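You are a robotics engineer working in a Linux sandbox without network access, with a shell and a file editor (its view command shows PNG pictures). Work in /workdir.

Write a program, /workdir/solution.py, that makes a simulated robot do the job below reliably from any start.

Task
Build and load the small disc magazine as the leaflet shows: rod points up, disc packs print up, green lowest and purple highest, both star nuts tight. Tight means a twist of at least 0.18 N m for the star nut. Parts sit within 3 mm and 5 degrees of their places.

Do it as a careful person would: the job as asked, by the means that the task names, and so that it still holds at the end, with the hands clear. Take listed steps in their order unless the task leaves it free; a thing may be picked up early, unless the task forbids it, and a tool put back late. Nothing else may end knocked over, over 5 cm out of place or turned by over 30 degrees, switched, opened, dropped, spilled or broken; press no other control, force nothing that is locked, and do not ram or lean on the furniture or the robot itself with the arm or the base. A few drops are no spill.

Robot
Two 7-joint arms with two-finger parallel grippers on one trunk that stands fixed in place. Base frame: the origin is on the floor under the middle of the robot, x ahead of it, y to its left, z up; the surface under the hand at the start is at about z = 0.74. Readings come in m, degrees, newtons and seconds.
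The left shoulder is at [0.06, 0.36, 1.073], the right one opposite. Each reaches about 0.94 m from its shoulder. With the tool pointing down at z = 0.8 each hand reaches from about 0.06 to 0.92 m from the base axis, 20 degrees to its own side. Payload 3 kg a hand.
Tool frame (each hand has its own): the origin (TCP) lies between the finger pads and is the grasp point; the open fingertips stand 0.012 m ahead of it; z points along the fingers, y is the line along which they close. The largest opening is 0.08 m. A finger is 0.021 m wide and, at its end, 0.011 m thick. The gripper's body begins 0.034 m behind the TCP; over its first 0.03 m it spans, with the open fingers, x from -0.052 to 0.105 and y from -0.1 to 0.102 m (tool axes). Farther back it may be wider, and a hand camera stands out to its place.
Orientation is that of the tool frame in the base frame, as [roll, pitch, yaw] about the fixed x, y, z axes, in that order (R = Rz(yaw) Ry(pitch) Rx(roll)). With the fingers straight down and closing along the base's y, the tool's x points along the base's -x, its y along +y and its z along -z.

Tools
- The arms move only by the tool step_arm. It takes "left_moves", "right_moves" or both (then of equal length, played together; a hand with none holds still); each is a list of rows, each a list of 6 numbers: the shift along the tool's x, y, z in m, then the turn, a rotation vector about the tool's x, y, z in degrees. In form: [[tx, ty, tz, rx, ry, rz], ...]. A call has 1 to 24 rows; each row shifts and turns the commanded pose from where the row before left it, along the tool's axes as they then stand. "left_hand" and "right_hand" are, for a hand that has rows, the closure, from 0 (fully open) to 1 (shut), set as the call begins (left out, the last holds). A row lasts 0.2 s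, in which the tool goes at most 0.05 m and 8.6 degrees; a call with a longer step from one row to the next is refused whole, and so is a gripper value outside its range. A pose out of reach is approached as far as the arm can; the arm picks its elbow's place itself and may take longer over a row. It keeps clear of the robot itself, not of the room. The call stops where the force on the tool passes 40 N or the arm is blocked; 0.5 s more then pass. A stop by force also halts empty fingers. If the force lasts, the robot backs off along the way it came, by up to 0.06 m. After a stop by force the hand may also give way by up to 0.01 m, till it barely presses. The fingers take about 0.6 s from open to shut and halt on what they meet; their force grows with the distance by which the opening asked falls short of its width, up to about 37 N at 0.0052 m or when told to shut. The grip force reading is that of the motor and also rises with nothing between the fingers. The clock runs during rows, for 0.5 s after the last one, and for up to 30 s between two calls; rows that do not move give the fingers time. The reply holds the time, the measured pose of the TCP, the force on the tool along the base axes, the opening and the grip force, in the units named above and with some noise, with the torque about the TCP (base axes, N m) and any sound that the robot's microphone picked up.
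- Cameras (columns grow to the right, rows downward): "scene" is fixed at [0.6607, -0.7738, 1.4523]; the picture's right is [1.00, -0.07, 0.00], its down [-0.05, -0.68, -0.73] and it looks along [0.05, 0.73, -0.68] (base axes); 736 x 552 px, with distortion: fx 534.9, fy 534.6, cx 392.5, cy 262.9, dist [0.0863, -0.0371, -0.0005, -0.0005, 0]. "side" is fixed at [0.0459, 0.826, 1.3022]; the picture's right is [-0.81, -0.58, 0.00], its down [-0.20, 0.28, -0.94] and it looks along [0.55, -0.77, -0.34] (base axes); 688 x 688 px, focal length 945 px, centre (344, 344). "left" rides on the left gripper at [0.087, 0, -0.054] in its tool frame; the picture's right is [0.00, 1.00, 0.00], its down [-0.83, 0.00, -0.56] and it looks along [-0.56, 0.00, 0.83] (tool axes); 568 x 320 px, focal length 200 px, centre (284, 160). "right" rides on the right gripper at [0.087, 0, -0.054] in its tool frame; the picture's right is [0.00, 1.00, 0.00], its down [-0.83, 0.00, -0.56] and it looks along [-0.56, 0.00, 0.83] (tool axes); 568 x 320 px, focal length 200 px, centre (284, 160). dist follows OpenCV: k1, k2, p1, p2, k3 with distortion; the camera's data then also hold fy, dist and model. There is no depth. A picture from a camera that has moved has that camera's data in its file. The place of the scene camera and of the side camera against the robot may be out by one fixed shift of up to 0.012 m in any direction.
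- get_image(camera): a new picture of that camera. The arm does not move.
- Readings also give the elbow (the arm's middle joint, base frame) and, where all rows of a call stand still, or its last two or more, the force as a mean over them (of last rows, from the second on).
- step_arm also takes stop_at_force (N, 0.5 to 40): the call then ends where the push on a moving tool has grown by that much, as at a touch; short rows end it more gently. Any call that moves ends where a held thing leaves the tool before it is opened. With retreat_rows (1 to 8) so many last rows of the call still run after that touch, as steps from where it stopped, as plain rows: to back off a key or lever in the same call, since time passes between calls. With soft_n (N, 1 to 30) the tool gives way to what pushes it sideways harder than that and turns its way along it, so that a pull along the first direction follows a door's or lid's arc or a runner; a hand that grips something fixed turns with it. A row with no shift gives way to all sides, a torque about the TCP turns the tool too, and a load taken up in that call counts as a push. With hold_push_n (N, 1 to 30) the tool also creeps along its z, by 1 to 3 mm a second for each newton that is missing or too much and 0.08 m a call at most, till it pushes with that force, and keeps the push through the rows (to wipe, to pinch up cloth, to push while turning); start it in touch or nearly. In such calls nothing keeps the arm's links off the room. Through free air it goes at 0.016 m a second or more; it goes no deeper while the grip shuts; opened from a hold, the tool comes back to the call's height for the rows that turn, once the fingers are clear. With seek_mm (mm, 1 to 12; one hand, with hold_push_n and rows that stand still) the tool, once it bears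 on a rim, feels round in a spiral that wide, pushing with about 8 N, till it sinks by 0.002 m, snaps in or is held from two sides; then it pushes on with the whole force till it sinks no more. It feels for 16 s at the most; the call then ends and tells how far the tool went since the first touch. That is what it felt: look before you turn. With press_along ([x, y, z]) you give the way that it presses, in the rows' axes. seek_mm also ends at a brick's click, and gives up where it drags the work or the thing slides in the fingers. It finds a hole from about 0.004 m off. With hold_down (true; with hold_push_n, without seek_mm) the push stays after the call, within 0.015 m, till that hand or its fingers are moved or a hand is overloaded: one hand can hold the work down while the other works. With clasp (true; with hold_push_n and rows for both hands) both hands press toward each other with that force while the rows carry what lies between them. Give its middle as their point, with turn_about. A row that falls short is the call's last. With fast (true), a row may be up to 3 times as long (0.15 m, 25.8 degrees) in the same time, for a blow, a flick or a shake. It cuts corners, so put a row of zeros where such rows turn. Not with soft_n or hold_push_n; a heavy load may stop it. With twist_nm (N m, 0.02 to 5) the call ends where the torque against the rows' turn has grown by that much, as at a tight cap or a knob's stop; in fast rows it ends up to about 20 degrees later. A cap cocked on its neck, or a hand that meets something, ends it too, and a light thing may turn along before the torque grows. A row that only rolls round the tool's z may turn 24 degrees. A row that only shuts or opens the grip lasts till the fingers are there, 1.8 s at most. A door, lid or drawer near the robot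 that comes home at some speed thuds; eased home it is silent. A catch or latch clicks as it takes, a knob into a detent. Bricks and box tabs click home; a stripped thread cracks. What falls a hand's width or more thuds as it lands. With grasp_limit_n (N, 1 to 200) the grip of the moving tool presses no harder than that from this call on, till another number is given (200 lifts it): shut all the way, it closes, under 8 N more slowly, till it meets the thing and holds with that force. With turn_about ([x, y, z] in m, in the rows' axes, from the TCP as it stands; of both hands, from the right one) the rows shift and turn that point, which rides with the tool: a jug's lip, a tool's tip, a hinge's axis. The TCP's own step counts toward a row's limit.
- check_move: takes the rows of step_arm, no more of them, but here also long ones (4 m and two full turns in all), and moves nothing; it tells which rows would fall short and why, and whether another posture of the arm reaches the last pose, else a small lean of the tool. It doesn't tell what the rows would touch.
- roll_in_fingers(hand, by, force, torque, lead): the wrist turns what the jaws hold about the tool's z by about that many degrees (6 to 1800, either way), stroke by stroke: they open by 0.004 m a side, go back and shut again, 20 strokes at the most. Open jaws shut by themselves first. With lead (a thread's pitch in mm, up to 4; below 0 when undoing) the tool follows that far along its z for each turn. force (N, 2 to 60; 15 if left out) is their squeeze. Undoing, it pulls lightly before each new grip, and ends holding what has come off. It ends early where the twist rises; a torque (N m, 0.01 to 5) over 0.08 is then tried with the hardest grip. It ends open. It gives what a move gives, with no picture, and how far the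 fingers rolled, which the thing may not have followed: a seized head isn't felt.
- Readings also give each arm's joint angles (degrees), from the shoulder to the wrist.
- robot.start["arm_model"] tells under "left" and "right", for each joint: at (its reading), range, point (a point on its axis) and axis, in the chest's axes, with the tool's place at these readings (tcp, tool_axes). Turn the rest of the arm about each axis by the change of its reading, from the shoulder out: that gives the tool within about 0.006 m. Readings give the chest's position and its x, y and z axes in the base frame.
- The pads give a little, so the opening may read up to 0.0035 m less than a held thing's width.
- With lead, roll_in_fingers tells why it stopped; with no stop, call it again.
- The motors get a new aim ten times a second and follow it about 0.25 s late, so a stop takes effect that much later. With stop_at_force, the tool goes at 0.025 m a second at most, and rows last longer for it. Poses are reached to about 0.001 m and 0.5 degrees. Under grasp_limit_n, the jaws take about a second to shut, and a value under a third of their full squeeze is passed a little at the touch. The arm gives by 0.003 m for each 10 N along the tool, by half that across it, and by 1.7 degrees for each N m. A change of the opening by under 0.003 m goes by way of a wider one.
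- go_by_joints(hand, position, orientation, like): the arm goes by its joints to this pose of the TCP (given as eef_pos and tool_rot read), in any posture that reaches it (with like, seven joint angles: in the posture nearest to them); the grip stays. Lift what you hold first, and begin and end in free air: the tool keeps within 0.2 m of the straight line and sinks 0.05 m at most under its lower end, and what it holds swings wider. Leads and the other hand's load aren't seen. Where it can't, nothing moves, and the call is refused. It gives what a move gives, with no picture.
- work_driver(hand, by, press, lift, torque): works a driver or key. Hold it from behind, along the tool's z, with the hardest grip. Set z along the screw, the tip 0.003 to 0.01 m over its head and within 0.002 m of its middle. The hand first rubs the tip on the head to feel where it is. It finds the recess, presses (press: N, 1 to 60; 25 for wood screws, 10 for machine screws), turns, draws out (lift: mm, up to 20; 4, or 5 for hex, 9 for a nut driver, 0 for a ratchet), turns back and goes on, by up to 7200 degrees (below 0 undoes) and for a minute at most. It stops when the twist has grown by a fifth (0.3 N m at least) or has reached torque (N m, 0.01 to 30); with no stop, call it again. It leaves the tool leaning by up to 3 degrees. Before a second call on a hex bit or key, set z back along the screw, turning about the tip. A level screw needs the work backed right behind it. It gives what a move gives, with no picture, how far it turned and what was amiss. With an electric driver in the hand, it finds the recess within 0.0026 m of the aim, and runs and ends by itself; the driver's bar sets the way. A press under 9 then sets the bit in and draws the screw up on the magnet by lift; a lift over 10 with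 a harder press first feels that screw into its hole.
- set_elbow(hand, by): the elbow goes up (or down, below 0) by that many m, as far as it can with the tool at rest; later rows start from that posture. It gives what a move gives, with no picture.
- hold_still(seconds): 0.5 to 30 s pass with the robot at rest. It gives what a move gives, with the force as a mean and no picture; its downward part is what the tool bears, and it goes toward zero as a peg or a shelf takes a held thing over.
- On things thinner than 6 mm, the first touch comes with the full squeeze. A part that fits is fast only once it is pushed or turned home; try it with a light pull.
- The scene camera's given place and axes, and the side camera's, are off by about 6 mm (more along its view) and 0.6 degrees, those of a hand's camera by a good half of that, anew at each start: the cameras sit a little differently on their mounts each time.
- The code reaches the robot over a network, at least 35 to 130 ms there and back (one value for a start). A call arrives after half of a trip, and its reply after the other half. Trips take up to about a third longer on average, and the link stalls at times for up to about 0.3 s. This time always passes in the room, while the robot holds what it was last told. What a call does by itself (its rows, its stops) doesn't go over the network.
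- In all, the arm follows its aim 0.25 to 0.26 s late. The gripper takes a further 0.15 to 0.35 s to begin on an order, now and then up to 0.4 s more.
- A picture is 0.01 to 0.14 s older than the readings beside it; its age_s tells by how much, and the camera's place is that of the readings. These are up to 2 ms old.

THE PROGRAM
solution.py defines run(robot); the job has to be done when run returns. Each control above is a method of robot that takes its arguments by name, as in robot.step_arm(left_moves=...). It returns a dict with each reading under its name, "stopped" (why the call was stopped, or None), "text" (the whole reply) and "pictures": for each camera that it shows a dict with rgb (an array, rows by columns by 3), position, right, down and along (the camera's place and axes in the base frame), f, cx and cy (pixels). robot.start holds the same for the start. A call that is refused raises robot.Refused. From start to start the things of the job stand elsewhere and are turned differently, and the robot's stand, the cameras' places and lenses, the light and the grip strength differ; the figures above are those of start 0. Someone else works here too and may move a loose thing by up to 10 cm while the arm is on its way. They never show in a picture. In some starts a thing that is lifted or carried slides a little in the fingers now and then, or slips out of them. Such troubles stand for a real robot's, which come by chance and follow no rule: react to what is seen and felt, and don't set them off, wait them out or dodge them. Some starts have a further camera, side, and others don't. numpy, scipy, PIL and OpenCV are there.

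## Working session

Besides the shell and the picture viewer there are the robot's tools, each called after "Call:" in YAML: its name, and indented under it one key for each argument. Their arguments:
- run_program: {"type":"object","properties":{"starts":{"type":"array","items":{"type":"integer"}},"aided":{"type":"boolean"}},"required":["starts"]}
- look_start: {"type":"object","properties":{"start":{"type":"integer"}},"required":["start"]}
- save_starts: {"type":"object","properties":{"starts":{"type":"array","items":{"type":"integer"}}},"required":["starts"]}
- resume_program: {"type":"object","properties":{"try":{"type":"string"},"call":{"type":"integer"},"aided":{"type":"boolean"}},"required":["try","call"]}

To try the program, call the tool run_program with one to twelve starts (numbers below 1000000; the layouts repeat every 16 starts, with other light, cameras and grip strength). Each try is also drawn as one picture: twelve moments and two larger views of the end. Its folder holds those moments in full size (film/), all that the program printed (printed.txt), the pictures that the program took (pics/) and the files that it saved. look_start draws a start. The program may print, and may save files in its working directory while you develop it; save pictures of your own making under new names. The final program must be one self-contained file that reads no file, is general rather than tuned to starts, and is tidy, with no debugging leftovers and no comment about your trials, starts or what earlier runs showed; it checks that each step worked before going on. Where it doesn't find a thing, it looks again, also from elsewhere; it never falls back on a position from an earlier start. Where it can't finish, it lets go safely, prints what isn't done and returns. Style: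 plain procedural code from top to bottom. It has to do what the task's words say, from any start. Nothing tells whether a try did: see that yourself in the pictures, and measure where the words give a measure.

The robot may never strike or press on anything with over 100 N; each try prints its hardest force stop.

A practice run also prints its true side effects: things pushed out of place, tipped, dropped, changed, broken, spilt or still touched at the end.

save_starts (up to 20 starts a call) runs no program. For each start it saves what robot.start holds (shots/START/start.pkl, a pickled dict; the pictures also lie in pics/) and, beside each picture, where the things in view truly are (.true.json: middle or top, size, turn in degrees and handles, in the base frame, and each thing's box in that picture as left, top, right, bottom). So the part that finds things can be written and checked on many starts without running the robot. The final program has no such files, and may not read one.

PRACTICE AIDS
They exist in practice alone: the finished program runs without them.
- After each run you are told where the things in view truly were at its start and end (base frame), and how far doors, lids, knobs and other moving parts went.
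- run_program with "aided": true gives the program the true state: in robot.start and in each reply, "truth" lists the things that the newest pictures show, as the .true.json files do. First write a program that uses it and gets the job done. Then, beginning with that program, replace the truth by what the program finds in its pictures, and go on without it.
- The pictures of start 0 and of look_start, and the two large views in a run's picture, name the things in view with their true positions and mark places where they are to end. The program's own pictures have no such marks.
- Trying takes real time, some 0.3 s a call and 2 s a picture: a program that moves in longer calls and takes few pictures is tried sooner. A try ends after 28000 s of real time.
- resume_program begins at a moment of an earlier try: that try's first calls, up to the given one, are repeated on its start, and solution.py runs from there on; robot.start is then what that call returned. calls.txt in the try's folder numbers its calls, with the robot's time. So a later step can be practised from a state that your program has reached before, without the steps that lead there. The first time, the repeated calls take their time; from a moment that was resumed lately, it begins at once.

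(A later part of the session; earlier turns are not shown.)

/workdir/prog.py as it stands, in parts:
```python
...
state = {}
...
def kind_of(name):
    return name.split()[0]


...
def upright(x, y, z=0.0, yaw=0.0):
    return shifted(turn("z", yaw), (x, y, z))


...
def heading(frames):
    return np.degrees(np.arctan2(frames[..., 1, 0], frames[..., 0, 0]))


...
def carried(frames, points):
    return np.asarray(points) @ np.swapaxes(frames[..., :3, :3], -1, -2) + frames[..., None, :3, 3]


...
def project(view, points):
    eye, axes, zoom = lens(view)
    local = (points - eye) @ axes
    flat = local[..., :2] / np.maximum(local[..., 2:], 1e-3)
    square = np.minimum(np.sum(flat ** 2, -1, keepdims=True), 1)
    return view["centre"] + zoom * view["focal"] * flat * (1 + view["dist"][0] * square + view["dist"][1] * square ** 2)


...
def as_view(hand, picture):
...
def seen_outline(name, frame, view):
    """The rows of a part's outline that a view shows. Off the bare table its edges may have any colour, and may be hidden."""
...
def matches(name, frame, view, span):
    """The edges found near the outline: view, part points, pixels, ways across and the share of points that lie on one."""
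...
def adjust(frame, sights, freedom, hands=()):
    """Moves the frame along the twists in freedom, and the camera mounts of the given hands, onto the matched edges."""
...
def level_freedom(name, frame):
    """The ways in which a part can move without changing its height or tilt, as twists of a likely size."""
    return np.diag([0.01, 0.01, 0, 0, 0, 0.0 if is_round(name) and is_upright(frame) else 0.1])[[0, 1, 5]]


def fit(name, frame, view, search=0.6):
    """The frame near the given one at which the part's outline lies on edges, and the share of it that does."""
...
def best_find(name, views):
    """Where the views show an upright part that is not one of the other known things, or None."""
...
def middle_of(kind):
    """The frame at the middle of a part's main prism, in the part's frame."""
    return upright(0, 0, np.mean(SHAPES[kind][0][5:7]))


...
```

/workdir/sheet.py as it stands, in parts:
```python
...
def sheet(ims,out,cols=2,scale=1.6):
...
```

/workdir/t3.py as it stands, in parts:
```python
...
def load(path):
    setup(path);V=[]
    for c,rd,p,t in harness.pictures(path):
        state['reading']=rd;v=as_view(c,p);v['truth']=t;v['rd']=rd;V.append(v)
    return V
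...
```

View /workdir/v/a.png

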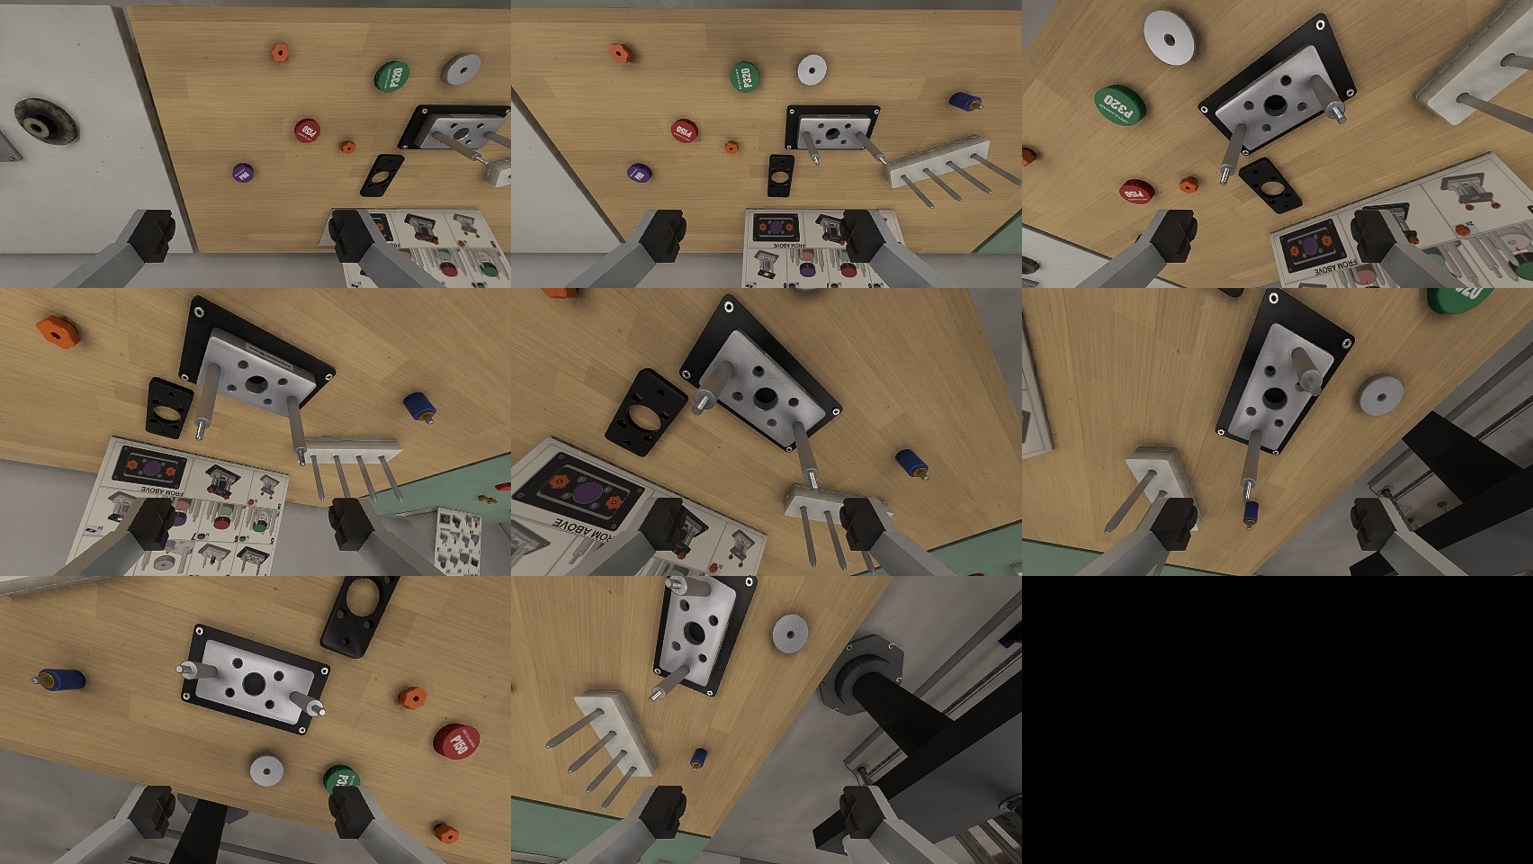

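```bash
cd /workdir && cat > rp.py <<'E'
"""replay helpers: rebuild views and state from a run folder"""
import prog, pickle, types, glob, numpy as np, cv2, harness
from prog import *
np.set_printoptions(suppress=True,linewidth=200,precision=4)
_L={}
def log(run):
    if run not in _L:
        _L.clear(); _L[run]=harness.load('runs/'+run)
    return _L[run]
def reading_at(run,n):
    L=log(run)
    while 'left_eef_pos' not in L[n][2]: n-=1
    return L[n][2]
def view_at(run,n):
    L=log(run); c=L[n][1]['camera']; state['reading']=reading_at(run,n)
    return as_view(c,L[n][2]['pictures'][c])
def restore(run,n,tag='views'):
    L=log(run); state.clear(); state.update(pickle.load(open('runs/%s/%s_%d.pkl'%(run,tag,n),'rb')))
    state.update(robot=types.SimpleNamespace(start=L[0][2]),reading=reading_at(run,n))
def views_before(run,n,k=6):
    L=log(run); idx=[i for i in range(n+1) if L[i][0]=='get_image'][-k:]
    return [view_at(run,i) for i in idx],idx
def truth(run,n):
    return log(run)[n][2].get('truth')
def draw(name,frames,views,out='v/a.png',half=70,scale=3,cols=3,centre=None):
    from sheet import sheet
    ims=[]
    for v in views:
        c=project(v,(frames[0]@middle_of(kind_of(name)))[:3,3] if centre is None else np.array(centre)); x0=int(np.clip(c[0]-half*1.3,0,568-2.6*half-1));y0=int(np.clip(c[1]-half,0,320-2*half))
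        im=np.uint8(np.clip(v['raw'] if 'raw' in v else v['rgb'],0,255))[y0:y0+2*half,x0:x0+int(2.6*half)]; im=cv2.resize(im,None,fx=scale,fy=scale,interpolation=cv2.INTER_CUBIC)
        for F,col in zip(frames,[(255,0,0),(0,255,0),(0,0,255),(255,255,0),(255,0,255),(0,255,255)]):
            rows=seen_outline(name,F,v)
            for p in project(v,carried(F,rows[:,:3])): cv2.circle(im,(int((p[0]-x0+.5)*scale),int((p[1]-y0+.5)*scale)),1,col,-1)
        ims.append(im)
    sheet(ims,out,cols,1)
E
cat > c1.py <<'E'
from rp import *
run='020_start51'
L=log(run); state.update(robot=types.SimpleNamespace(start=L[0][2]),things={},mounts={},bases={})
idx=[i for i in range(37) if L[i][0]=='get_image']; print(idx)
V=[view_at(run,i) for i in idx]
base=upright(.7304,-.0305,.74,0); state['things']['base']=base
state['mounts']['right']=np.zeros(7)
for v,i in zip(V,idx):
    if v['hand']=='right':
        for sr in (1.5,2.5):
            F,s=fit('base',base,v,sr); print(i,sr,F[:3,3],round(heading(F),1),round(s,2),end=' | ')
        print()
draw('base',[base],[v for v in V if v['hand']=='right'],'v/b.png',half=100,scale=2)
E
python c1.py
```

```text
[3, 5, 8, 10, 13, 15, 17, 19, 21, 23, 26, 28, 30, 32, 34, 36]
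8 1.5 [ 0.7356 -0.021   0.74  ] -0.2 0.72 | 8 2.5 [ 0.7355 -0.021   0.74  ] -0.2 0.73 | 
10 1.5 [ 0.7326 -0.0286  0.74  ] 0.4 0.64 | 10 2.5 [ 0.7326 -0.0284  0.74  ] 0.3 0.65 | 
26 1.5 [ 0.7287 -0.0289  0.74  ] 1.9 0.41 | 26 2.5 [ 0.7284 -0.0286  0.74  ] -3.9 0.38 | 
28 1.5 [ 0.7293 -0.0302  0.74  ] -0.2 0.35 | 28 2.5 [ 0.7293 -0.0303  0.74  ] -0.2 0.35 | 
30 1.5 [ 0.7326 -0.0292  0.74  ] 1.4 0.36 | 30 2.5 [ 0.7317 -0.0329  0.74  ] -2.9 0.33 | 
32 1.5 [ 0.7299 -0.0246  0.74  ] -0.4 0.39 | 32 2.5 [ 0.7299 -0.0253  0.74  ] -0.4 0.38 | 
34 1.5 [ 0.7285 -0.0285  0.74  ] 1.4 0.37 | 34 2.5 [ 0.7305 -0.0285  0.74  ] -0.4 0.38 | 
36 1.5 [ 0.736  -0.0289  0.74  ] -1.3 0.49 | 36 2.5 [ 0.7357 -0.0293  0.74  ] -1.0 0.5 | 
```

```bash
cd /workdir && cat > c1.py <<'E'
from rp import *
import sys,time
def cal(hand,base,views,mode):
    state["mounts"][hand] = np.zeros(7)
    out=[]
    for rnd in range(3):
        fits = [fit("base", base, view, 1.5 if rnd==0 else 0.5) for view in views]
        out.append(np.round([s for _,s in fits],2))
        least=np.median([s for _,s in fits])
        sights = [matches("base", frame, view, 3) for (frame, support), view in zip(fits, views) if support >= min(least,0.5)]
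        base = adjust(base, sights, level_freedom("base", base), [hand])
    for _ in range(3):
        sights = [sight for sight in (matches("base", base, view, 2) for view in views) if sight[-1] > 0.4]
        if sights: base = adjust(base, sights, level_freedom("base", base), [hand])
    print(hand,base[:2,3],round(heading(base),2),*out,np.round([s[-1] for s in sights],2),(state['mounts'][hand]*1000).round(1))
for run in sys.argv[1:]:
    L=log(run); state.update(robot=types.SimpleNamespace(start=L[0][2]),things={},mounts={},bases={})
    idx=[i for i in range(37) if L[i][0]=='get_image']
    V=[view_at(run,i) for i in idx]
    state['things']={}
    base=best_find('base',V[:4]); state['things']['base']=base
    print(run,base[:2,3])
    for hand in HANDS: cal(hand,base,[v for v in V if v['hand']==hand],0)
E
python c1.py 020_start51 020_start53 020_start54 020_start48 020_start49 020_start55
```

```text
020_start51 [ 0.727 -0.035]
left [ 0.7304 -0.0305] 0.01 [0.76 0.84 0.79 0.77 0.75 0.79 0.76 0.88] [0.8  0.83 0.87 0.77 0.88 0.89 0.91 0.87] [0.8  0.82 0.87 0.77 0.88 0.89 0.91 0.87] [0.8  0.83 0.87 0.78 0.88 0.89 0.91 0.89] [-1.1  1.8  4.6 -0.8 10.9 -1.6  1. ]
right [ 0.7302 -0.0298] 0.07 [0.73 0.64 0.42 0.35 0.37 0.42 0.39 0.51] [0.76 0.85 0.82 0.7  0.74 0.73 0.86 0.83] [0.78 0.87 0.89 0.72 0.86 0.88 0.91 0.87] [0.78 0.86 0.89 0.72 0.87 0.88 0.91 0.86] [ 0.8 -2.5 12.   0.5  7.3 -7.  -0. ]
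020_start53 [0.7295 0.0695]
left [0.7301 0.0695] -0.02 [0.74 0.85 0.82 0.74 0.75 0.75 0.86 0.88] [0.77 0.86 0.87 0.75 0.88 0.87 0.9  0.88] [0.78 0.86 0.87 0.75 0.88 0.88 0.9  0.88] [0.77 0.86 0.87 0.75 0.89 0.87 0.9  0.89] [-2.2 -0.1  4.1 -0.5  5.1 -1.3 -2.4]
right [0.73   0.0701] -0.08 [0.88 0.84 0.72 0.64 0.7  0.69 0.87 0.84] [0.88 0.86 0.87 0.75 0.88 0.87 0.9  0.87] [0.88 0.86 0.87 0.75 0.88 0.87 0.9  0.88] [0.88 0.86 0.87 0.75 0.88 0.88 0.89 0.87] [ 3.6 -3.8  3.  -3.5  0.9 -0.  -2.7]
020_start54 [ 0.7299 -0.0277]
left [ 0.7302 -0.03  ] -0.08 [0.79 0.86 0.82 0.75 0.82 0.81 0.8  0.88] [0.8  0.86 0.87 0.74 0.88 0.87 0.9  0.87] [0.79 0.86 0.87 0.74 0.88 0.88 0.9  0.87] [0.8  0.85 0.87 0.74 0.87 0.87 0.9  0.87] [ 0.   2.   4.3 -5.7 10.  -8.   1.6]
right [ 0.7299 -0.0304] -0.04 [0.77 0.89 0.65 0.66 0.59 0.69 0.7  0.78] [0.77 0.89 0.88 0.77 0.88 0.89 0.91 0.88] [0.77 0.89 0.87 0.77 0.88 0.89 0.91 0.87] [0.77 0.87 0.88 0.77 0.87 0.9  0.91 0.88] [-4.1  0.4 -5.1 -3.7 -0.1 -7.9 -0.8]
020_start48 [ 0.7268 -0.0233]
left [ 0.7295 -0.0299] 0.0 [0.68 0.65 0.42 0.51 0.39 0.44 0.36 0.56] [0.81 0.86 0.8  0.73 0.77 0.77 0.87 0.86] [0.8  0.85 0.87 0.74 0.87 0.87 0.91 0.88] [0.8  0.85 0.87 0.74 0.87 0.87 0.91 0.88] [-2.7  1.2 11.2  7.7 -0.1  3.   0.6]
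right [ 0.7299 -0.0306] -0.08 [0.8  0.85 0.73 0.75 0.69 0.68 0.75 0.82] [0.8  0.87 0.87 0.76 0.88 0.88 0.9  0.87] [0.79 0.87 0.89 0.76 0.88 0.88 0.9  0.87] [0.8  0.88 0.88 0.75 0.87 0.88 0.91 0.87] [ -2.    1.5   6.6   1.3 -11.5   7.   -4.8]
020_start49 [0.7306 0.1706]
left [0.7304 0.1696] 0.01 [0.86 0.89 0.82 0.78 0.84 0.84 0.86 0.88] [0.86 0.87 0.86 0.77 0.89 0.88 0.92 0.87] [0.86 0.87 0.86 0.77 0.89 0.87 0.92 0.87] [0.86 0.87 0.85 0.77 0.89 0.87 0.92 0.88] [-1.6  0.9 -2.8  2.3  0.1  2.9  0.4]
right [0.7304 0.1705] 0.04 [1.   0.78 0.77 0.75 0.84 0.86 0.91 0.85] [1.   0.77 0.83 0.76 0.85 0.89 0.91 0.9 ] [1.   0.77 0.83 0.76 0.85 0.89 0.91 0.89] [1.   0.77 0.83 0.75 0.86 0.89 0.91 0.89] [ 0.1 -0.4  2.5  1.3 -1.6  0.1  1.8]
020_start55 [ 0.7325 -0.1285]
left [ 0.7294 -0.1302] 0.07 [0.83 0.77 0.77 0.58 0.81 0.88 0.92 0.87] [0.88 0.81 0.86 0.77 0.86 0.88 0.91 0.87] [0.88 0.81 0.85 0.78 0.86 0.88 0.92 0.87] [0.88 0.8  0.86 0.75 0.86 0.88 0.92 0.87] [-6.8  4.7  2.2 -3.1 -6.6 -1.7 -6.3]
right [ 0.7301 -0.1307] -0.06 [0.79 0.83 0.79 0.74 0.81 0.74 0.91 0.85] [0.8  0.84 0.87 0.79 0.87 0.86 0.91 0.87] [0.8  0.84 0.87 0.79 0.87 0.86 0.92 0.87] [0.8  0.84 0.87 0.77 0.87 0.86 0.92 0.87] [-2.9 -1.7  1.7  1.8  2.4  1.   1.6]
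```

```bash
cd /workdir && for s in 49 55 56; do echo "=== $s"; grep -v "DBG measure\|DBG base\|DBG roll" runs/020_*start$s/dbg.txt | sed 's/  */ /g' | cut -c1-200 | head -60; done
```

```text
=== 49
[36] DBG plan cylinder left 1.99 [ 0.837 0.159 0.791 -1.294 -4.83 -15. ] [ 0.73 0.17 0.803 -5. -0.001 -89.992] False t 66.4
[48] DBG grip cylinder left 0.0064 [ 4.4 -0. 51.2] [-0.5, 0.4, 0.3]
[56] DBG INJECT cylinder [0.7294, 0.1692, 0.8212] 0.0
[56] The cylinder slipped out of the fingers.
[70] DBG search cylinder [0.729 0.17 0.787] [0.66 0.59 0.5 0.48 0.65] [0.7316 0.1697 0.7774] [ 0. -0. -1.]
[70] DBG FOUND cylinder [0.7316 0.1697 0.7774] tilt 180.0 truth [{'centre': [0.73, 0.17, 0.772], 'yaw': 43.0, 'tilt': 0, 'foot_top_z': [0.748, 0.797]}]
[70] DBG plan cylinder left 0.49 [ 0.731 0.164 0.801 -0. -0. 83.346] [ 0.615 -0.045 0.79 0. -0. 70. ] True t 134.5
[73] The cylinder lies a little off.
[73] DBG plan cylinder left 0.6 [ 0.73 0.162 0.801 -0. -0. 74.969] [ 0.615 -0.045 0.79 0. -0. 70. ] True t 171.2
[82] The fingers met something on their way to the cylinder.
[84] DBG plan cylinder left -0.41 [ 0.729 0.163 0.801 -0. -0. 74.178] [ 0.615 -0.045 0.79 0. -0. 70. ] True t 196.7
[86] The cylinder lies a little off.
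[86] DBG plan cylinder left -0.43 [ 0.729 0.163 0.801 -0. -0. 80.637] [ 0.615 -0.045 0.79 0. -0. 70. ] True t 214.3
[91] The cylinder is not seen where it should be.
[105] DBG search cylinder [0.73 0.163 0.777] [0.51 0.58 0.48 0.53 0.66] [0.7304 0.1696 0.7655] [0. 0. 1.]
[105] DBG FOUND cylinder [0.7304 0.1696 0.7655] tilt 0.0 truth [{'centre': [0.73, 0.17, 0.772], 'yaw': 43.0, 'tilt': 0, 'foot_top_z': [0.748, 0.797]}]
[105] DBG plan plate left 2.09 [ 0.895 0.306 0.756 -3.473 -19.696 -190. ] [ 0.617 0.327 0.756 15.321 12.856 -50. ] False t 253.2
[119] DBG grip plate left 0.0486 [-2.6 -0. 16.3] [0.6, 0.2, -0.1]
[128] DBG plan plate left 2.56 [ 0.615 0.329 0.757 -0. 0. -50.068] [ 0.73 0.17 0.805 0. -0. -64.992] False t 322.5
[137] DBG grip plate left 0.0485 [ 0.1 -0. 16.3] [-0.8, 0.4, -0.2]
[147] DBG lower plate 0 True [ 0.4 -0.4 0.2] lowest -1.0 [-0.4, -0.1, 0.5]
[151] DBG seated plate 0.74
[151] DBG plan ring right 1.78 [ 0.816 -0.098 0.754 9.971 -0.764 85.62 ] [ 0.594 -0.246 0.754 8.66 -5. 60. ] False t 356.7
[167] DBG grip ring right 0.0576 [-38.6 0. 21.1] [-3.4, -0.8, 6.3]
[175] DBG plan nut 1 left 2.96 [ 0.661 0.121 0.758 -0. -10. 0. ] [ 0.614 0.331 0.758 -7.66 -6.428 -50. ] False t 403.9
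[186] DBG grip nut 1 left 0.0287 [ 1.8 -0. 18.4] [-0.1, 0.1, -0.5]
[193] DBG INJECT nut 1 [0.6145, 0.3327, 0.7723] 0.0
[193] The nut 1 slipped out of the fingers.
[207] DBG search nut 1 [0.615 0.332 0.766] [0.82 0.56 0.83 0.06 0.09] [0.6159 0.331 0.7519] [0. 0. 1.]
[207] DBG FOUND nut 1 [0.6159 0.331 0.7519] tilt 0.0 truth [{'centre': [0.616, 0.331, 0.749], 'yaw': 78.0, 'tilt': 0, 'foot_top_z': [0.74, 0.758]}]
[207] DBG plan nut 2 left 1.07 [ 0.884 0.156 0.761 -8.452 -18.126 -25. ] [ 0.717 -0.021 0.761 -18.794 -6.84 -70. ] False t 456.6
[220] DBG grip nut 2 left 0.0281 [-2. -0. 23.4] [0.9, 0.4, -0.4]
[228] DBG plan rod 2 left 3.25 [ 0.788 0.393 0.838 0. -0. -42.821] [ 0.748 0.195 0.841 0. -0. -59.992] False t 513.0
[241] DBG grip rod 2 left 0.0092 [-0.5 0. 89.8] [0.3, 0.5, 0.3]
[246] DBG INJECT rod 2 [0.7885, 0.3923, 0.9502] 0.0001
[246] The rod 2 slipped out of the fingers.
[258] DBG search rod 2 [0.789 0.392 0.909] [0.89 0.46 0.47 0.34 0.23 0.17 0.29 0.17] [0.7882 0.3929 0.797 ] [ 0. -0. -1.]
[258] DBG FOUND rod 2 [0.7882 0.3929 0.797 ] tilt 180.0 truth [{'centre': [0.788, 0.393, 0.801], 'yaw': -87.0, 'tilt': 0, 'foot_top_z': [0.748, 0.854]}]
[258] DBG plan rod 2 left 3.07 [ 0.788 0.393 0.826 -0. -0. -50.855] [ 0.615 0.51 0.826 -0. 0. -25.855] False t 558.6
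[272] DBG grip rod 2 left 0.0095 [ 0.1 -0. -20.1] [-0.1, -0.9, 0.6]
[280] DBG plan rod 2 left 3.07 [ 0.615 0.511 0.826 -0. -0. -30.5 ] [ 0.615 0.51 0.826 -0. -0. -25.5 ] False t 620.7
[282] The rod 2 lies a little off.
[282] DBG plan rod 2 left 3.07 [ 0.611 0.513 0.826 -0. -0. -29.255] [ 0.615 0.51 0.826 -0. -0. -29.255] False t 625.2
[291] DBG grip rod 2 left 0.0091 [ 0.2 -0. -20. ] [0.1, 0.0, 0.5]
[299] DBG plan rod 2 left 3.07 [ 0.615 0.51 0.826 -0. -0. -29. ] [ 0.615 0.51 0.826 -0. -0. -29. ] False t 651.8
[311] DBG grip rod 2 left 0.0093 [ 0.4 -0. -19.6] [-0.6, 0.1, 0.0]
[319] DBG plan rod 2 left 3.07 [ 0.614 0.509 0.826 0. -0. -29. ] [ 0.615 0.51 0.826 -0. 0. -29. ] False t 681.7
[331] DBG grip rod 2 left 0.0094 [ -0.1 0. -20.2] [-0.3, 0.1, 0.0]
[339] DBG plan rod 2 left 3.07 [ 0.615 0.511 0.826 -0. -0. -28.7 ] [ 0.615 0.51 0.826 -0. -0. -28.7 ] False t 710.9
[349] DBG grip rod 2 left 0.0093 [ -0.1 0. -19.8] [-0.1, 1.0, 0.1]
[357] DBG plan rod 2 left 3.07 [ 0.615 0.51 0.826 -0. -0. -28.401] [ 0.615 0.51 0.826 -0. -0. -28.401] False t 736.6
[367] DBG grip rod 2 left 0.0092 [ -0.2 -0. -20.7] [0.2, 0.3, 0.0]
[375] DBG plan rod 2 left 3.07 [ 0.614 0.511 0.826 0. -0. -28.1 ] [ 0.615 0.51 0.826 -0. 0. -28.1 ] False t 764.0
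[389] DBG grip rod 2 left 0.0091 [ 0.2 -0. -20.2] [-0.4, -0.6, 0.4]
[397] DBG plan rod 2 left 3.07 [ 0.615 0.51 0.826 0. 0. -28.1 ] [ 0.615 0.51 0.826 -0. -0. -28.1 ] False t 795.9
[405] DBG grip rod 2 left 0.0095 [ -0.1 -0. -20. ] [0.2, -0.3, 0.7]
[413] DBG plan rod 2 left 3.07 [ 0.615 0.51 0.826 0. -0. -28.201] [ 0.615 0.51 0.826 -0. 0. -28.201] False t 820.7
[426] DBG grip rod 2 left 0.0092 [ -0.9 0. -20. ] [0.3, 0.0, -0.1]
[434] Too many tries went wrong. Not fitted: rod, rod, rod, rod, green, red, purple, ring, nut, nut.
[435] DBG real time 1454 cwd /workdir/runs/020_start49
=== 55
[36] DBG plan cylinder right 2.29 [ 0.799 -0.075 0.791 1.71 -4.698 20. ] [ 0.729 -0.13 0.803 4.697 1.715 110.065] False t 66.3
[46] DBG grip cylinder right 0.0068 [ 4.3 -0. 51.6] [-0.6, 0.8, 0.0]
[56] DBG lower cylinder 0 True [-0.4 0.6 11.4] lowest 2.0 [0.1, 0.0, -0.7]
[61] DBG lower cylinder 1 True [-0.7 0.1 4.6] lowest 2.0 [0.4, 0.1, -0.1]
[65] DBG seated cylinder 0.66
[65] DBG plan plate right 2.31 [ 0.717 0.069 0.758 3.536 -3.536 45. ] [ 0.729 -0.13 0.806 4.697 1.715 110.065] False t 121.9
[75] DBG grip plate right 0.0488 [ 1.3 0. 17.9] [-0.1, -0.2, -1.1]
[87] DBG lower plate 0 True [-0. -0.4 3.3] lowest 0.0 [-0.6, 0.7, -0.8]
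[91] DBG seated plate 0.82
[91] DBG plan rod 3 left 2.81 [ 0.833 0.123 0.84 -13.293 -6.95 -62.395] [ 0.747 -0.105 0.843 -8.59 -12.297 -34.935] False t 162.8
[104] DBG grip rod 3 left 0.0091 [23.6 -0. 89.6] [0.1, 0.3, -0.4]
[111] DBG INJECT rod 3 [0.7477, -0.1046, 0.872] 0.0
[111] The rod 3 slipped out of the fingers.
[126] DBG search rod 3 [ 0.748 -0.105 0.828] [0.61 0.51 0.51 0.49 0.25 0.23 0.27 0.27] [ 0.7009 -0.1456 0.7689] [-0.009 0.999 0.043]
[138] DBG search rod 3 [ 0.701 -0.146 0.769] [0.65 0.6 0.53 0.51 0.21 0.21 0.3 0.3 ] [ 0.701 -0.1469 0.7688] [0.001 1. 0. ]
[138] DBG FOUND rod 3 [ 0.701 -0.1469 0.7688] tilt 90.0 truth [{'centre': [0.698, -0.095, 0.773], 'yaw': -96.0, 'tilt': 90, 'foot_top_z': [0.766, 0.78]}]
[138] There is no way to take the rod. Not fitted: rod, rod, rod, rod, green, red, purple, ring, nut, nut.
[139] DBG real time 711 cwd /workdir/runs/020_start55
=== 56
[36] DBG plan cylinder right 2.55 [ 0.641 0.149 0.79 0. -0. 85. ] [ 0.73 -0.03 0.803 0. -0. 64.933] False t 64.4
[48] DBG grip cylinder right 0.0068 [-0.2 -0. 51.1] [-0.4, 0.3, -0.3]
[58] DBG lower cylinder 0 True [-0.4 -0.2 18. ] lowest 1.0 [0.1, -0.3, -1.0]
[65] DBG lower cylinder 1 False [-0.5 -0.8 1.2] lowest 1.0 [2.2, 1.3, 2.8]
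[69] DBG seated cylinder 0.67
[69] DBG plan plate left 2.58 [ 0.595 0.229 0.757 0. -0. -60. ] [ 0.73 -0.03 0.805 0. -0. -65.067] False t 122.3
[84] DBG grip plate left 0.0485 [-1. -0. 17.6] [-0.2, 0.2, 0.1]
[92] DBG INJECT plate [0.7299, -0.0296, 0.8177] 0.0
[92] The plate slipped out of the fingers.
[107] DBG search plate [ 0.73 -0.03 0.813] [0.72 0.84 0.28 0.28 0.8 ] [ 0.7297 -0.0301 0.7975] [-0. 0. 1.]
[107] DBG FOUND plate [ 0.7297 -0.0301 0.7975] tilt 0.0 truth [{'centre': [0.73, -0.031, 0.792], 'yaw': 125.0, 'tilt': 0, 'foot_top_z': [0.785, 0.799]}]
[107] DBG plan green left 2.97 [ 0.656 -0.04 0.758 0. -0. -175. ] [ 0.615 0.09 0.758 0. -0. -70. ] False t 185.2
[121] DBG grip green left 0.0481 [ 0.6 0. 17.5] [-0.3, -0.5, -0.4]
[129] DBG INJECT green [0.6138, 0.0909, 0.77] 0.0002
[129] The green slipped out of the fingers.
[143] DBG search green [0.614 0.091 0.76 ] [0.99 0.99 0.99 1. 0.35] [0.6146 0.0913 0.7469] [-0. 0. 1.]
[143] DBG FOUND green [0.6146 0.0913 0.7469] tilt 0.0 truth [{'centre': [0.614, 0.091, 0.747], 'yaw': -117.0, 'tilt': 0, 'foot_top_z': [0.74, 0.755]}]
[143] DBG plan nut 1 right 3.0 [ 0.686 -0.135 0.76 0. -0. 65. ] [ 0.795 -0.285 0.76 0. -0. 50. ] False t 264.9
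[159] DBG grip nut 1 right 0.0288 [ 0.2 -0. 20.2] [0.3, -0.7, 0.3]
[167] DBG plan nut 2 left 2.21 [ 0.849 0.063 0.758 -0. -30. -180. ] [ 0.662 0.343 0.758 22.981 19.284 -50. ] False t 318.2
[180] DBG grip nut 2 left 0.0283 [-6.1 0. 17.1] [-0.4, -0.4, 0.3]
[189] DBG INJECT nut 2 wild [0.6847, 0.3022, 0.9075] 0.0
[189] The nut 2 slipped out of the fingers.
[203] DBG search nut 2 [0.685 0.3 0.901] [0.78 0.83 0.58 0. 0.09] [0.692 0.2841 0.7519] [0. 0. 1.]
[203] DBG FOUND nut 2 [0.692 0.2841 0.7519] tilt 0.0 truth [{'centre': [0.692, 0.284, 0.749], 'yaw': 12.0, 'tilt': 0, 'foot_top_z': [0.74, 0.758]}]
[203] DBG plan rod 4 left 3.23 [ 0.809 0.264 0.838 0. -0. -54.187] [ 0.749 -0.005 0.841 0. -0. -75.067] False t 381.9
[218] DBG grip rod 4 left 0.009 [ 0.1 0. 89.9] [0.1, -0.1, 0.2]
[228] DBG lower rod 4 0 True [-0.1 0.4 -0.1] lowest -4.0 [-0.3, 0.1, 1.0]
[232] DBG seated rod 4 0.79
[232] DBG plan rod 3 left 2.79 [ 0.833 0.225 0.84 14.163 -4.942 -109.235] [ 0.748 -0.056 0.843 6.323 -13.602 -155.067] False t 441.4
[244] DBG grip rod 3 left 0.0089 [-24.6 -0. 88.1] [0.1, 0.0, 0.6]
[248] DBG INJECT rod 3 [0.8336, 0.224, 0.854] 0.0088
[257] DBG lower rod 3 0 True [ 0.2 -0.7 14.8] lowest -4.0 [0.4, -0.5, -0.6]
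[264] DBG lower rod 3 1 True [ 0.6 -1.3 15. ] lowest -4.0 [-1.3, 0.0, -0.6]
[271] DBG lower rod 3 2 True [-0.7 0.3 14.8] lowest -4.0 [0.3, -1.1, 0.8]
[276] DBG lower rod 3 3 True [ 0.4 -0.7 14.8] lowest -4.0 [0.1, -0.5, 0.4]
[280] DBG lower rod 3 4 True [ 1.3 0.7 14.7] lowest -4.0 [-0.5, -1.2, 0.6]
[287] DBG lower rod 3 5 True [-1.4 -0.7 14.6] lowest -4.0 [-0.3, 0.1, 0.1]
[290] DBG lower rod 3 6 True [ 1.7 -0.9 17.3] lowest -4.0 [0.2, 0.7, -1.0]
[297] DBG lower rod 3 7 True [ 0.5 0.7 14.8] lowest -4.0 [0.3, -1.1, 0.6]
[300] DBG lower rod 3 8 True [-2.1 -2.1 15. ] lowest -4.0 [0.8, 0.7, 0.9]
[305] DBG lower rod 3 9 True [ 2.1 0.3 19.8] lowest -4.0 [-0.5, -0.3, -3.3]
[312] DBG lower rod 3 10 True [-1.5 0.2 14.8] lowest -4.0 [0.3, -0.8, 0.6]
[316] DBG lower rod 3 11 True [ 0.6 -1.7 15.4] lowest -4.0 [-0.5, 0.8, -1.8]
[323] DBG lower rod 3 12 True [ 1.6 1.9 18.1] lowest -4.0 [-0.8, -1.5, -4.2]
[328] DBG lower rod 3 13 True [-2.9 -1.6 15.2] lowest -4.0 [0.7, -1.2, 0.8]
[335] DBG lower rod 3 14 True [ 2.6 -0.6 20.5] lowest -4.0 [-1.6, -0.1, -0.9]
[342] DBG lower rod 3 15 True [-0.9 0.7 15.3] lowest -4.0 [-0.5, -0.1, 0.5]
[343] The rod 3 does not go in.
[346] The rod 3 slipped out of the fingers.
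[360] DBG search rod 3 [0.664 0.197 0.828] [0.61 0.09 0.2 0.25] [0.6917 0.1778 0.745 ] [ 0.046 0.999 -0. ]
[360] DBG FOUND rod 3 [0.6917 0.1778 0.745 ] tilt 90.0 truth [{'centre': [0.693, 0.181, 0.745], 'yaw': -2.0, 'tilt': 90, 'foot_top_z': [0.738, 0.752]}]
[360] DBG plan rod 3 right 1.1 [ 0.69 0.145 0.755 9.972 -0.852 87.413] [ 0.748 -0.056 0.842 -4.98 0.442 -95.067] True t 614.2
[363] The rod 3 is not seen where it should be.
[376] DBG search rod 3 [0.692 0.178 0.745] [0.51 0.38 0.41 0.63 0.18 0.27 0.21] [0.6947 0.1779 0.745 ] [-0.041 -0.999 -0. ]
[376] DBG FOUND rod 3 [0.6947 0.1779 0.745 ] tilt 90.0 truth [{'centre': [0.693, 0.181, 0.745], 'yaw': -2.0, 'tilt': 90, 'foot_top_z': [0.738, 0.752]}]
[376] DBG plan rod 3 left 1.6 [ 0.695 0.177 0.753 -0.033 -0.804 -92.372] [ 0.748 -0.056 0.841 0. -0. 69.933] True t 672.0
[386] DBG grip rod 3 left 0.0086 [49.9 -0. 7.4] [-0.1, 0.0, 0.8]
[389] The rod 3 slipped out of the fingers.
[390] The left arm was stopped: stopped in row 2 (left hand): the held thing left the tool; the commanded pose is now the measured one
```

```bash
cd /workdir && for s in 57 60 62; do echo "=== $s"; grep -v "DBG measure\|DBG base\|DBG roll" runs/020_*start$s/dbg.txt | sed 's/  */ /g' | cut -c1-200 | head -48; done
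```

```text
=== 57
[36] DBG plan cylinder left 3.25 [ 0.694 0.234 0.762 0. -0. -55. ] [ 0.615 0.105 0.762 0. -0. -70. ] False t 65.0
[46] DBG grip cylinder left 0.0251 [-0.4 0. 21.6] [-0.1, 0.1, 0.3]
[54] DBG plan cylinder right 2.52 [ 0.616 0.105 0.79 0. 0. 84.8 ] [ 0.73 -0.13 0.803 0. -0. 64.999] False t 117.3
[68] DBG grip cylinder right 0.0068 [ 0.4 0. 49.9] [-0.5, -1.0, -0.1]
[77] DBG lower cylinder 0 True [-0.2 0.7 18.7] lowest 2.0 [0.4, -1.1, -0.8]
[83] DBG lower cylinder 1 True [-0.6 -0.2 17.9] lowest 2.0 [0.3, 0.1, -0.8]
[87] DBG lower cylinder 2 True [ 1.1 -1.2 18. ] lowest 2.0 [-1.8, -0.5, -0.1]
[94] DBG lower cylinder 3 True [ 0.3 -0.3 18.1] lowest 2.0 [0.9, -0.1, -0.7]
[101] DBG lower cylinder 4 False [-0.2 -1.1 2.9] lowest 2.0 [0.5, -0.7, 0.1]
[105] DBG seated cylinder 0.66
[105] DBG plan plate right 2.64 [ 0.594 -0.035 0.757 0. -0. 75. ] [ 0.73 -0.13 0.805 0. -0. 64.999] False t 188.4
[110] The plate is not seen where it should be.
[124] DBG search plate [ 0.594 -0.036 0.753] [0.91 0.43 0.38 0.91 0.14] [ 0.5686 -0.1296 0.7528] [-0. -0. 1.]
[136] DBG search plate [ 0.569 -0.13 0.753] [0.75 0.46 0.52 0.17] [ 0.568 -0.13 0.7552] [ 0.102 -0.01 0.995]
[136] DBG FOUND plate [ 0.568 -0.13 0.7552] tilt 5.9 truth [{'centre': [0.569, -0.131, 0.747], 'yaw': 138.0, 'tilt': 0, 'foot_top_z': [0.74, 0.754]}]
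[136] DBG plan plate right 3.12 [ 0.568 -0.13 0.756 0.601 5.879 0.058] [ 0.615 -0.36 0.753 0. -0. 50. ] False t 254.1
[145] DBG grip plate right 0.0486 [-0. -0. 13.1] [-0.9, 0.6, -0.7]
[153] DBG plan plate right 2.64 [ 0.615 -0.361 0.757 0. 0. 45.4 ] [ 0.73 -0.13 0.805 0. -0. 64.999] False t 311.7
[163] DBG grip plate right 0.049 [ 0.3 -0. 16.4] [-0.7, 0.0, 0.3]
[175] DBG lower plate 0 True [ 0.4 -0.1 1.1] lowest -2.0 [0.0, -1.1, -0.8]
[179] DBG seated plate 0.75
[179] DBG drag ring right [ 0.878 -0.195 0.765 14.539 -21.555 30. ] [-0. -0.09 0. ]
[203] DBG search ring [ 0.858 -0.255 0.745] [1. 1. 1. 1. 0.11] [ 0.8642 -0.2134 0.7446] [0. 0. 1.]
[215] DBG search ring [ 0.864 -0.213 0.745] [1. 1. 1. 1. 0.18] [ 0.8643 -0.2134 0.7446] [0. 0. 1.]
[215] DBG FOUND ring [ 0.8643 -0.2134 0.7446] tilt 0.0 truth [{'centre': [0.864, -0.214, 0.745], 'yaw': 114.0, 'tilt': 0, 'foot_top_z': [0.74, 0.75]}]
[215] DBG plan ring right -0.06 [ 0.847 -0.177 0.756 1.642 -3.647 114.242] [ 0.615 0.145 0.756 -0. -0. 90. ] False t 437.9
[226] The fingers met something on their way to the ring.
[228] DBG plan ring right -0.32 [ 0.847 -0.177 0.756 1.641 -3.648 -65.778] [ 0.615 0.14 0.756 0. -0. 90. ] False t 481.4
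[243] DBG grip ring right 0.0579 [-40. -0. 16.7] [-1.2, 0.5, -0.6]
[252] DBG plan nut 2 right 2.69 [ 0.889 -0.414 0.76 -0. -20. -0. ] [ 0.613 -0.362 0.76 15.321 -12.856 50. ] False t 533.0
[265] DBG grip nut 2 right 0.0292 [ 4.2 0. 19.5] [0.3, 0.3, -0.3]
[273] DBG plan rod 1 right 3.25 [ 0.721 0.013 0.838 0. -0. 71.997] [ 0.748 -0.104 0.841 0. -0. 89.999] False t 567.6
[283] DBG grip rod 1 right 0.0093 [-0.1 -0. 90.6] [-0.7, -0.1, -0.3]
[289] DBG lower rod 1 0 True [ 0. -0.8 -0.1] lowest -4.0 [0.0, 0.7, 0.9]
[293] DBG seated rod 1 0.67
[293] DBG plan rod 2 right 3.12 [ 0.734 0.057 0.839 4.414 -2.349 61.979] [ 0.748 -0.155 0.842 4.33 -2.5 59.999] False t 596.9
[304] DBG grip rod 2 right 0.0091 [ 8.3 -0. 90. ] [0.0, 0.0, 0.3]
[314] DBG lower rod 2 0 True [ 0.3 -0.7 -0.8] lowest -4.0 [-0.4, -0.5, 0.0]
[318] DBG seated rod 2 0.67
[318] DBG plan rod 3 right 2.81 [ 0.749 0.101 0.84 9.017 -11.987 36.953] [ 0.712 -0.104 0.843 10.606 -10.607 44.999] False t 633.7
[331] DBG grip rod 3 right 0.0091 [23.3 -0. 89.3] [0.8, 0.4, -0.2]
[337] DBG lower rod 3 0 True [ 4.8 -1.9 33.2] lowest -4.0 [-0.1, -0.8, 1.9]
[344] DBG lower rod 3 1 False [-0.9 -0.4 -2.4] lowest -4.0 [-1.9, -0.5, 1.8]
[348] DBG seated rod 3 0.16
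[348] The rod 3 is not seen where it should be.
[360] DBG search rod 3 [ 0.712 -0.104 0.797] [0.52 0.44 0.63 0.42 0.22 0.34] [ 0.6904 -0.1148 0.7664] [-0.002 1. -0. ]
[360] DBG FOUND rod 3 [ 0.6904 -0.1148 0.7664] tilt 90.0 truth [{'centre': [0.699, -0.055, 0.753], 'yaw': -68.0, 'tilt': 90, 'foot_top_z': [0.746, 0.76]}]
[360] DBG drag rod 3 right [ 0.688 -0.113 0.787 -25.5 -44.167 150. ] [-0.078 0.045 0. ]
=== 60
[36] DBG plan cylinder right 2.5 [ 0.65 0.045 0.79 0. -0. 20. ] [ 0.729 -0.03 0.803 0. -0. 64.998] False t 63.8
[44] DBG grip cylinder right 0.0067 [ 0. 0. 49.9] [0.0, -0.1, -0.2]
[52] DBG INJECT cylinder wild [0.728, -0.0313, 0.8973] 0.0
[52] The cylinder slipped out of the fingers.
[66] DBG search cylinder [ 0.723 -0.042 0.867] [0.71 0.71 0.32] [ 0.7387 -0.0357 0.7808] [ 0.534 0.846 -0. ]
[66] DBG FOUND cylinder [ 0.7387 -0.0357 0.7808] tilt 90.0 truth [{'centre': [0.735, -0.042, 0.781], 'yaw': -30.0, 'tilt': 90, 'foot_top_z': [0.764, 0.798]}]
[66] There is no way to take the cylinder. Not fitted: cylinder, plate, rod, rod, rod, rod, green, red, purple, ring, nut, nut.
[67] DBG real time 360 cwd /workdir/runs/020_start60
=== 62
[36] DBG plan cylinder right 2.54 [ 0.596 0.07 0.79 0. -0. 85. ] [ 0.73 0.02 0.803 0. -0. 64.991] False t 67.3
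[45] DBG grip cylinder right 0.0065 [ 0. -0. 50.] [-0.6, 0.8, -0.7]
[55] DBG lower cylinder 0 True [ 0.5 -0.5 4.4] lowest 2.0 [-0.6, 0.0, 0.2]
[59] DBG seated cylinder 0.67
[59] DBG plan plate right 2.66 [ 0.585 0.133 0.757 0. -0. 90. ] [ 0.73 0.02 0.805 0. -0. 64.991] False t 112.6
[73] DBG grip plate right 0.0486 [ 0.1 -0. 16.9] [-0.3, -0.3, 0.6]
[80] DBG lower plate 0 False [-0.2 -0.7 0.1] lowest -2.0 [0.9, 0.1, 2.5]
[84] DBG seated plate 0.68
[84] DBG plan red left 0.89 [ 0.816 0.032 0.76 -0. -10. -180. ] [ 0.613 0.318 0.76 7.66 6.428 -50. ] False t 149.3
[98] DBG grip red left 0.0483 [-6.9 0. 19.8] [0.7, -0.5, -0.3]
[107] DBG plan nut 2 right 2.97 [ 0.817 -0.099 0.76 -0. -10. -0. ] [ 0.615 0.179 0.76 10. -0. 90. ] False t 199.3
[113] The nut 2 is not seen where it should be.
[127] DBG search nut 2 [ 0.817 -0.099 0.752] [0.77 0.64 0.6 0.77 0.23 0.17] [ 0.7436 -0.1528 0.7519] [0. 0. 1.]
[139] DBG search nut 2 [ 0.744 -0.153 0.752] [0.83 0.52 0.72 0.82 0.23 0.1 ] [ 0.7441 -0.1524 0.7519] [0. 0. 1.]
[139] DBG FOUND nut 2 [ 0.7441 -0.1524 0.7519] tilt 0.0 truth [{'centre': [0.745, -0.153, 0.749], 'yaw': -47.0, 'tilt': 0, 'foot_top_z': [0.74, 0.758]}]
[139] DBG plan rod 4 left 3.25 [ 0.808 0.332 0.838 0. -0. -46.951] [ 0.748 0.045 0.841 0. -0. -70.009] False t 273.3
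[150] DBG grip rod 4 left 0.0092 [ 0.2 0. 90.3] [0.4, -0.2, -0.5]
[156] DBG INJECT rod 4 [0.8082, 0.3303, 0.8924] 0.0
[156] The rod 4 slipped out of the fingers.
[170] DBG search rod 4 [0.808 0.33 0.851] [0.47 0.53 0.9 0.51 0.2 0.16 0.18 0.12] [0.8081 0.3314 0.797 ] [-0. 0. -1.]
[170] DBG FOUND rod 4 [0.8081 0.3314 0.797 ] tilt 180.0 truth [{'centre': [0.808, 0.331, 0.801], 'yaw': -76.0, 'tilt': 0, 'foot_top_z': [0.748, 0.854]}]
[170] DBG plan rod 4 left 1.62 [ 0.808 0.331 0.818 0. 0. -52.49 ] [ 0.748 0.045 0.841 0. -0. 89.991] True t 341.3
[178] The fingers met something on their way to the rod 4.
[180] DBG plan rod 4 left 1.59 [ 0.81 0.33 0.818 0. 0. -84.196] [ 0.748 0.045 0.841 0. -0. 89.991] True t 385.2
[194] DBG grip rod 4 left 0.0092 [ -0.1 -0. -25.7] [-2.2, 0.1, 19.1]
[200] The right arm fell short of its aim.
[207] DBG plan rod 4 left 1.62 [ 0.69 0.389 0.818 0. 0. -40.199] [ 0.748 0.045 0.841 0. -0. 89.991] True t 435.3
[209] The rod 4 lies a little off.
[209] DBG plan rod 4 left 1.62 [ 0.688 0.392 0.818 0. 0. -42.795] [ 0.748 0.045 0.841 0. -0. 89.991] True t 439.1
[218] DBG grip rod 4 left 0.0095 [ 0. -0. -28.1] [0.2, -0.3, 0.7]
[222] The right arm fell short of its aim.
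[229] DBG plan rod 4 left 1.62 [ 0.69 0.389 0.818 -0. -0. -40.2 ] [ 0.748 0.045 0.841 0. -0. 89.991] True t 479.5
[242] DBG grip rod 4 left 0.0093 [ -0.5 -0. -28.2] [0.3, -0.9, 0.8]
[247] The right arm fell short of its aim.
[254] DBG plan rod 4 left 1.62 [ 0.69 0.39 0.818 -0. 0. -40.199] [ 0.748 0.045 0.841 0. -0. 89.991] True t 527.3
[264] DBG grip rod 4 left 0.0093 [ 0.2 0. -29.1] [0.8, -0.7, 0.7]
[269] The right arm fell short of its aim.
[276] DBG plan rod 4 left 1.62 [ 0.69 0.39 0.818 -0. -0. -44.8 ] [ 0.748 0.045 0.841 0. -0. 89.991] True t 570.9
[289] DBG grip rod 4 left 0.0092 [ 0.4 0. -28.9] [-0.4, 0.0, 0.0]
[294] The right arm fell short of its aim.
[301] DBG plan rod 4 left 1.62 [ 0.69 0.39 0.818 -0. -0. -44.8 ] [ 0.748 0.045 0.841 0. -0. 89.991] True t 618.3
[313] DBG grip rod 4 left 0.0096 [ 0.5 0. -28.9] [0.8, -0.1, 0.1]
[318] The right arm fell short of its aim.
[325] DBG plan rod 4 left 1.62 [ 0.691 0.391 0.818 -0. 0. -39.8 ] [ 0.748 0.045 0.841 0. -0. 89.991] True t 664.1
[337] DBG grip rod 4 left 0.0094 [ -0.1 -0. -28.9] [0.2, -0.3, 0.4]
[340] The rod 4 slipped out of the fingers.
[353] DBG search rod 4 [0.656 0.102 0.945] [0.55 0.57 0.48 0.57 0.22 0.15 0.21 0.27] [0.7012 0.037 0.7681] [0.001 1. 0. ]
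[365] DBG search rod 4 [0.701 0.037 0.768] [0.43 0.54 0.61 0.39 0.22 0.12 0.29 0.27] [0.7012 0.0123 0.7682] [-0.001 -1. -0. ]
```

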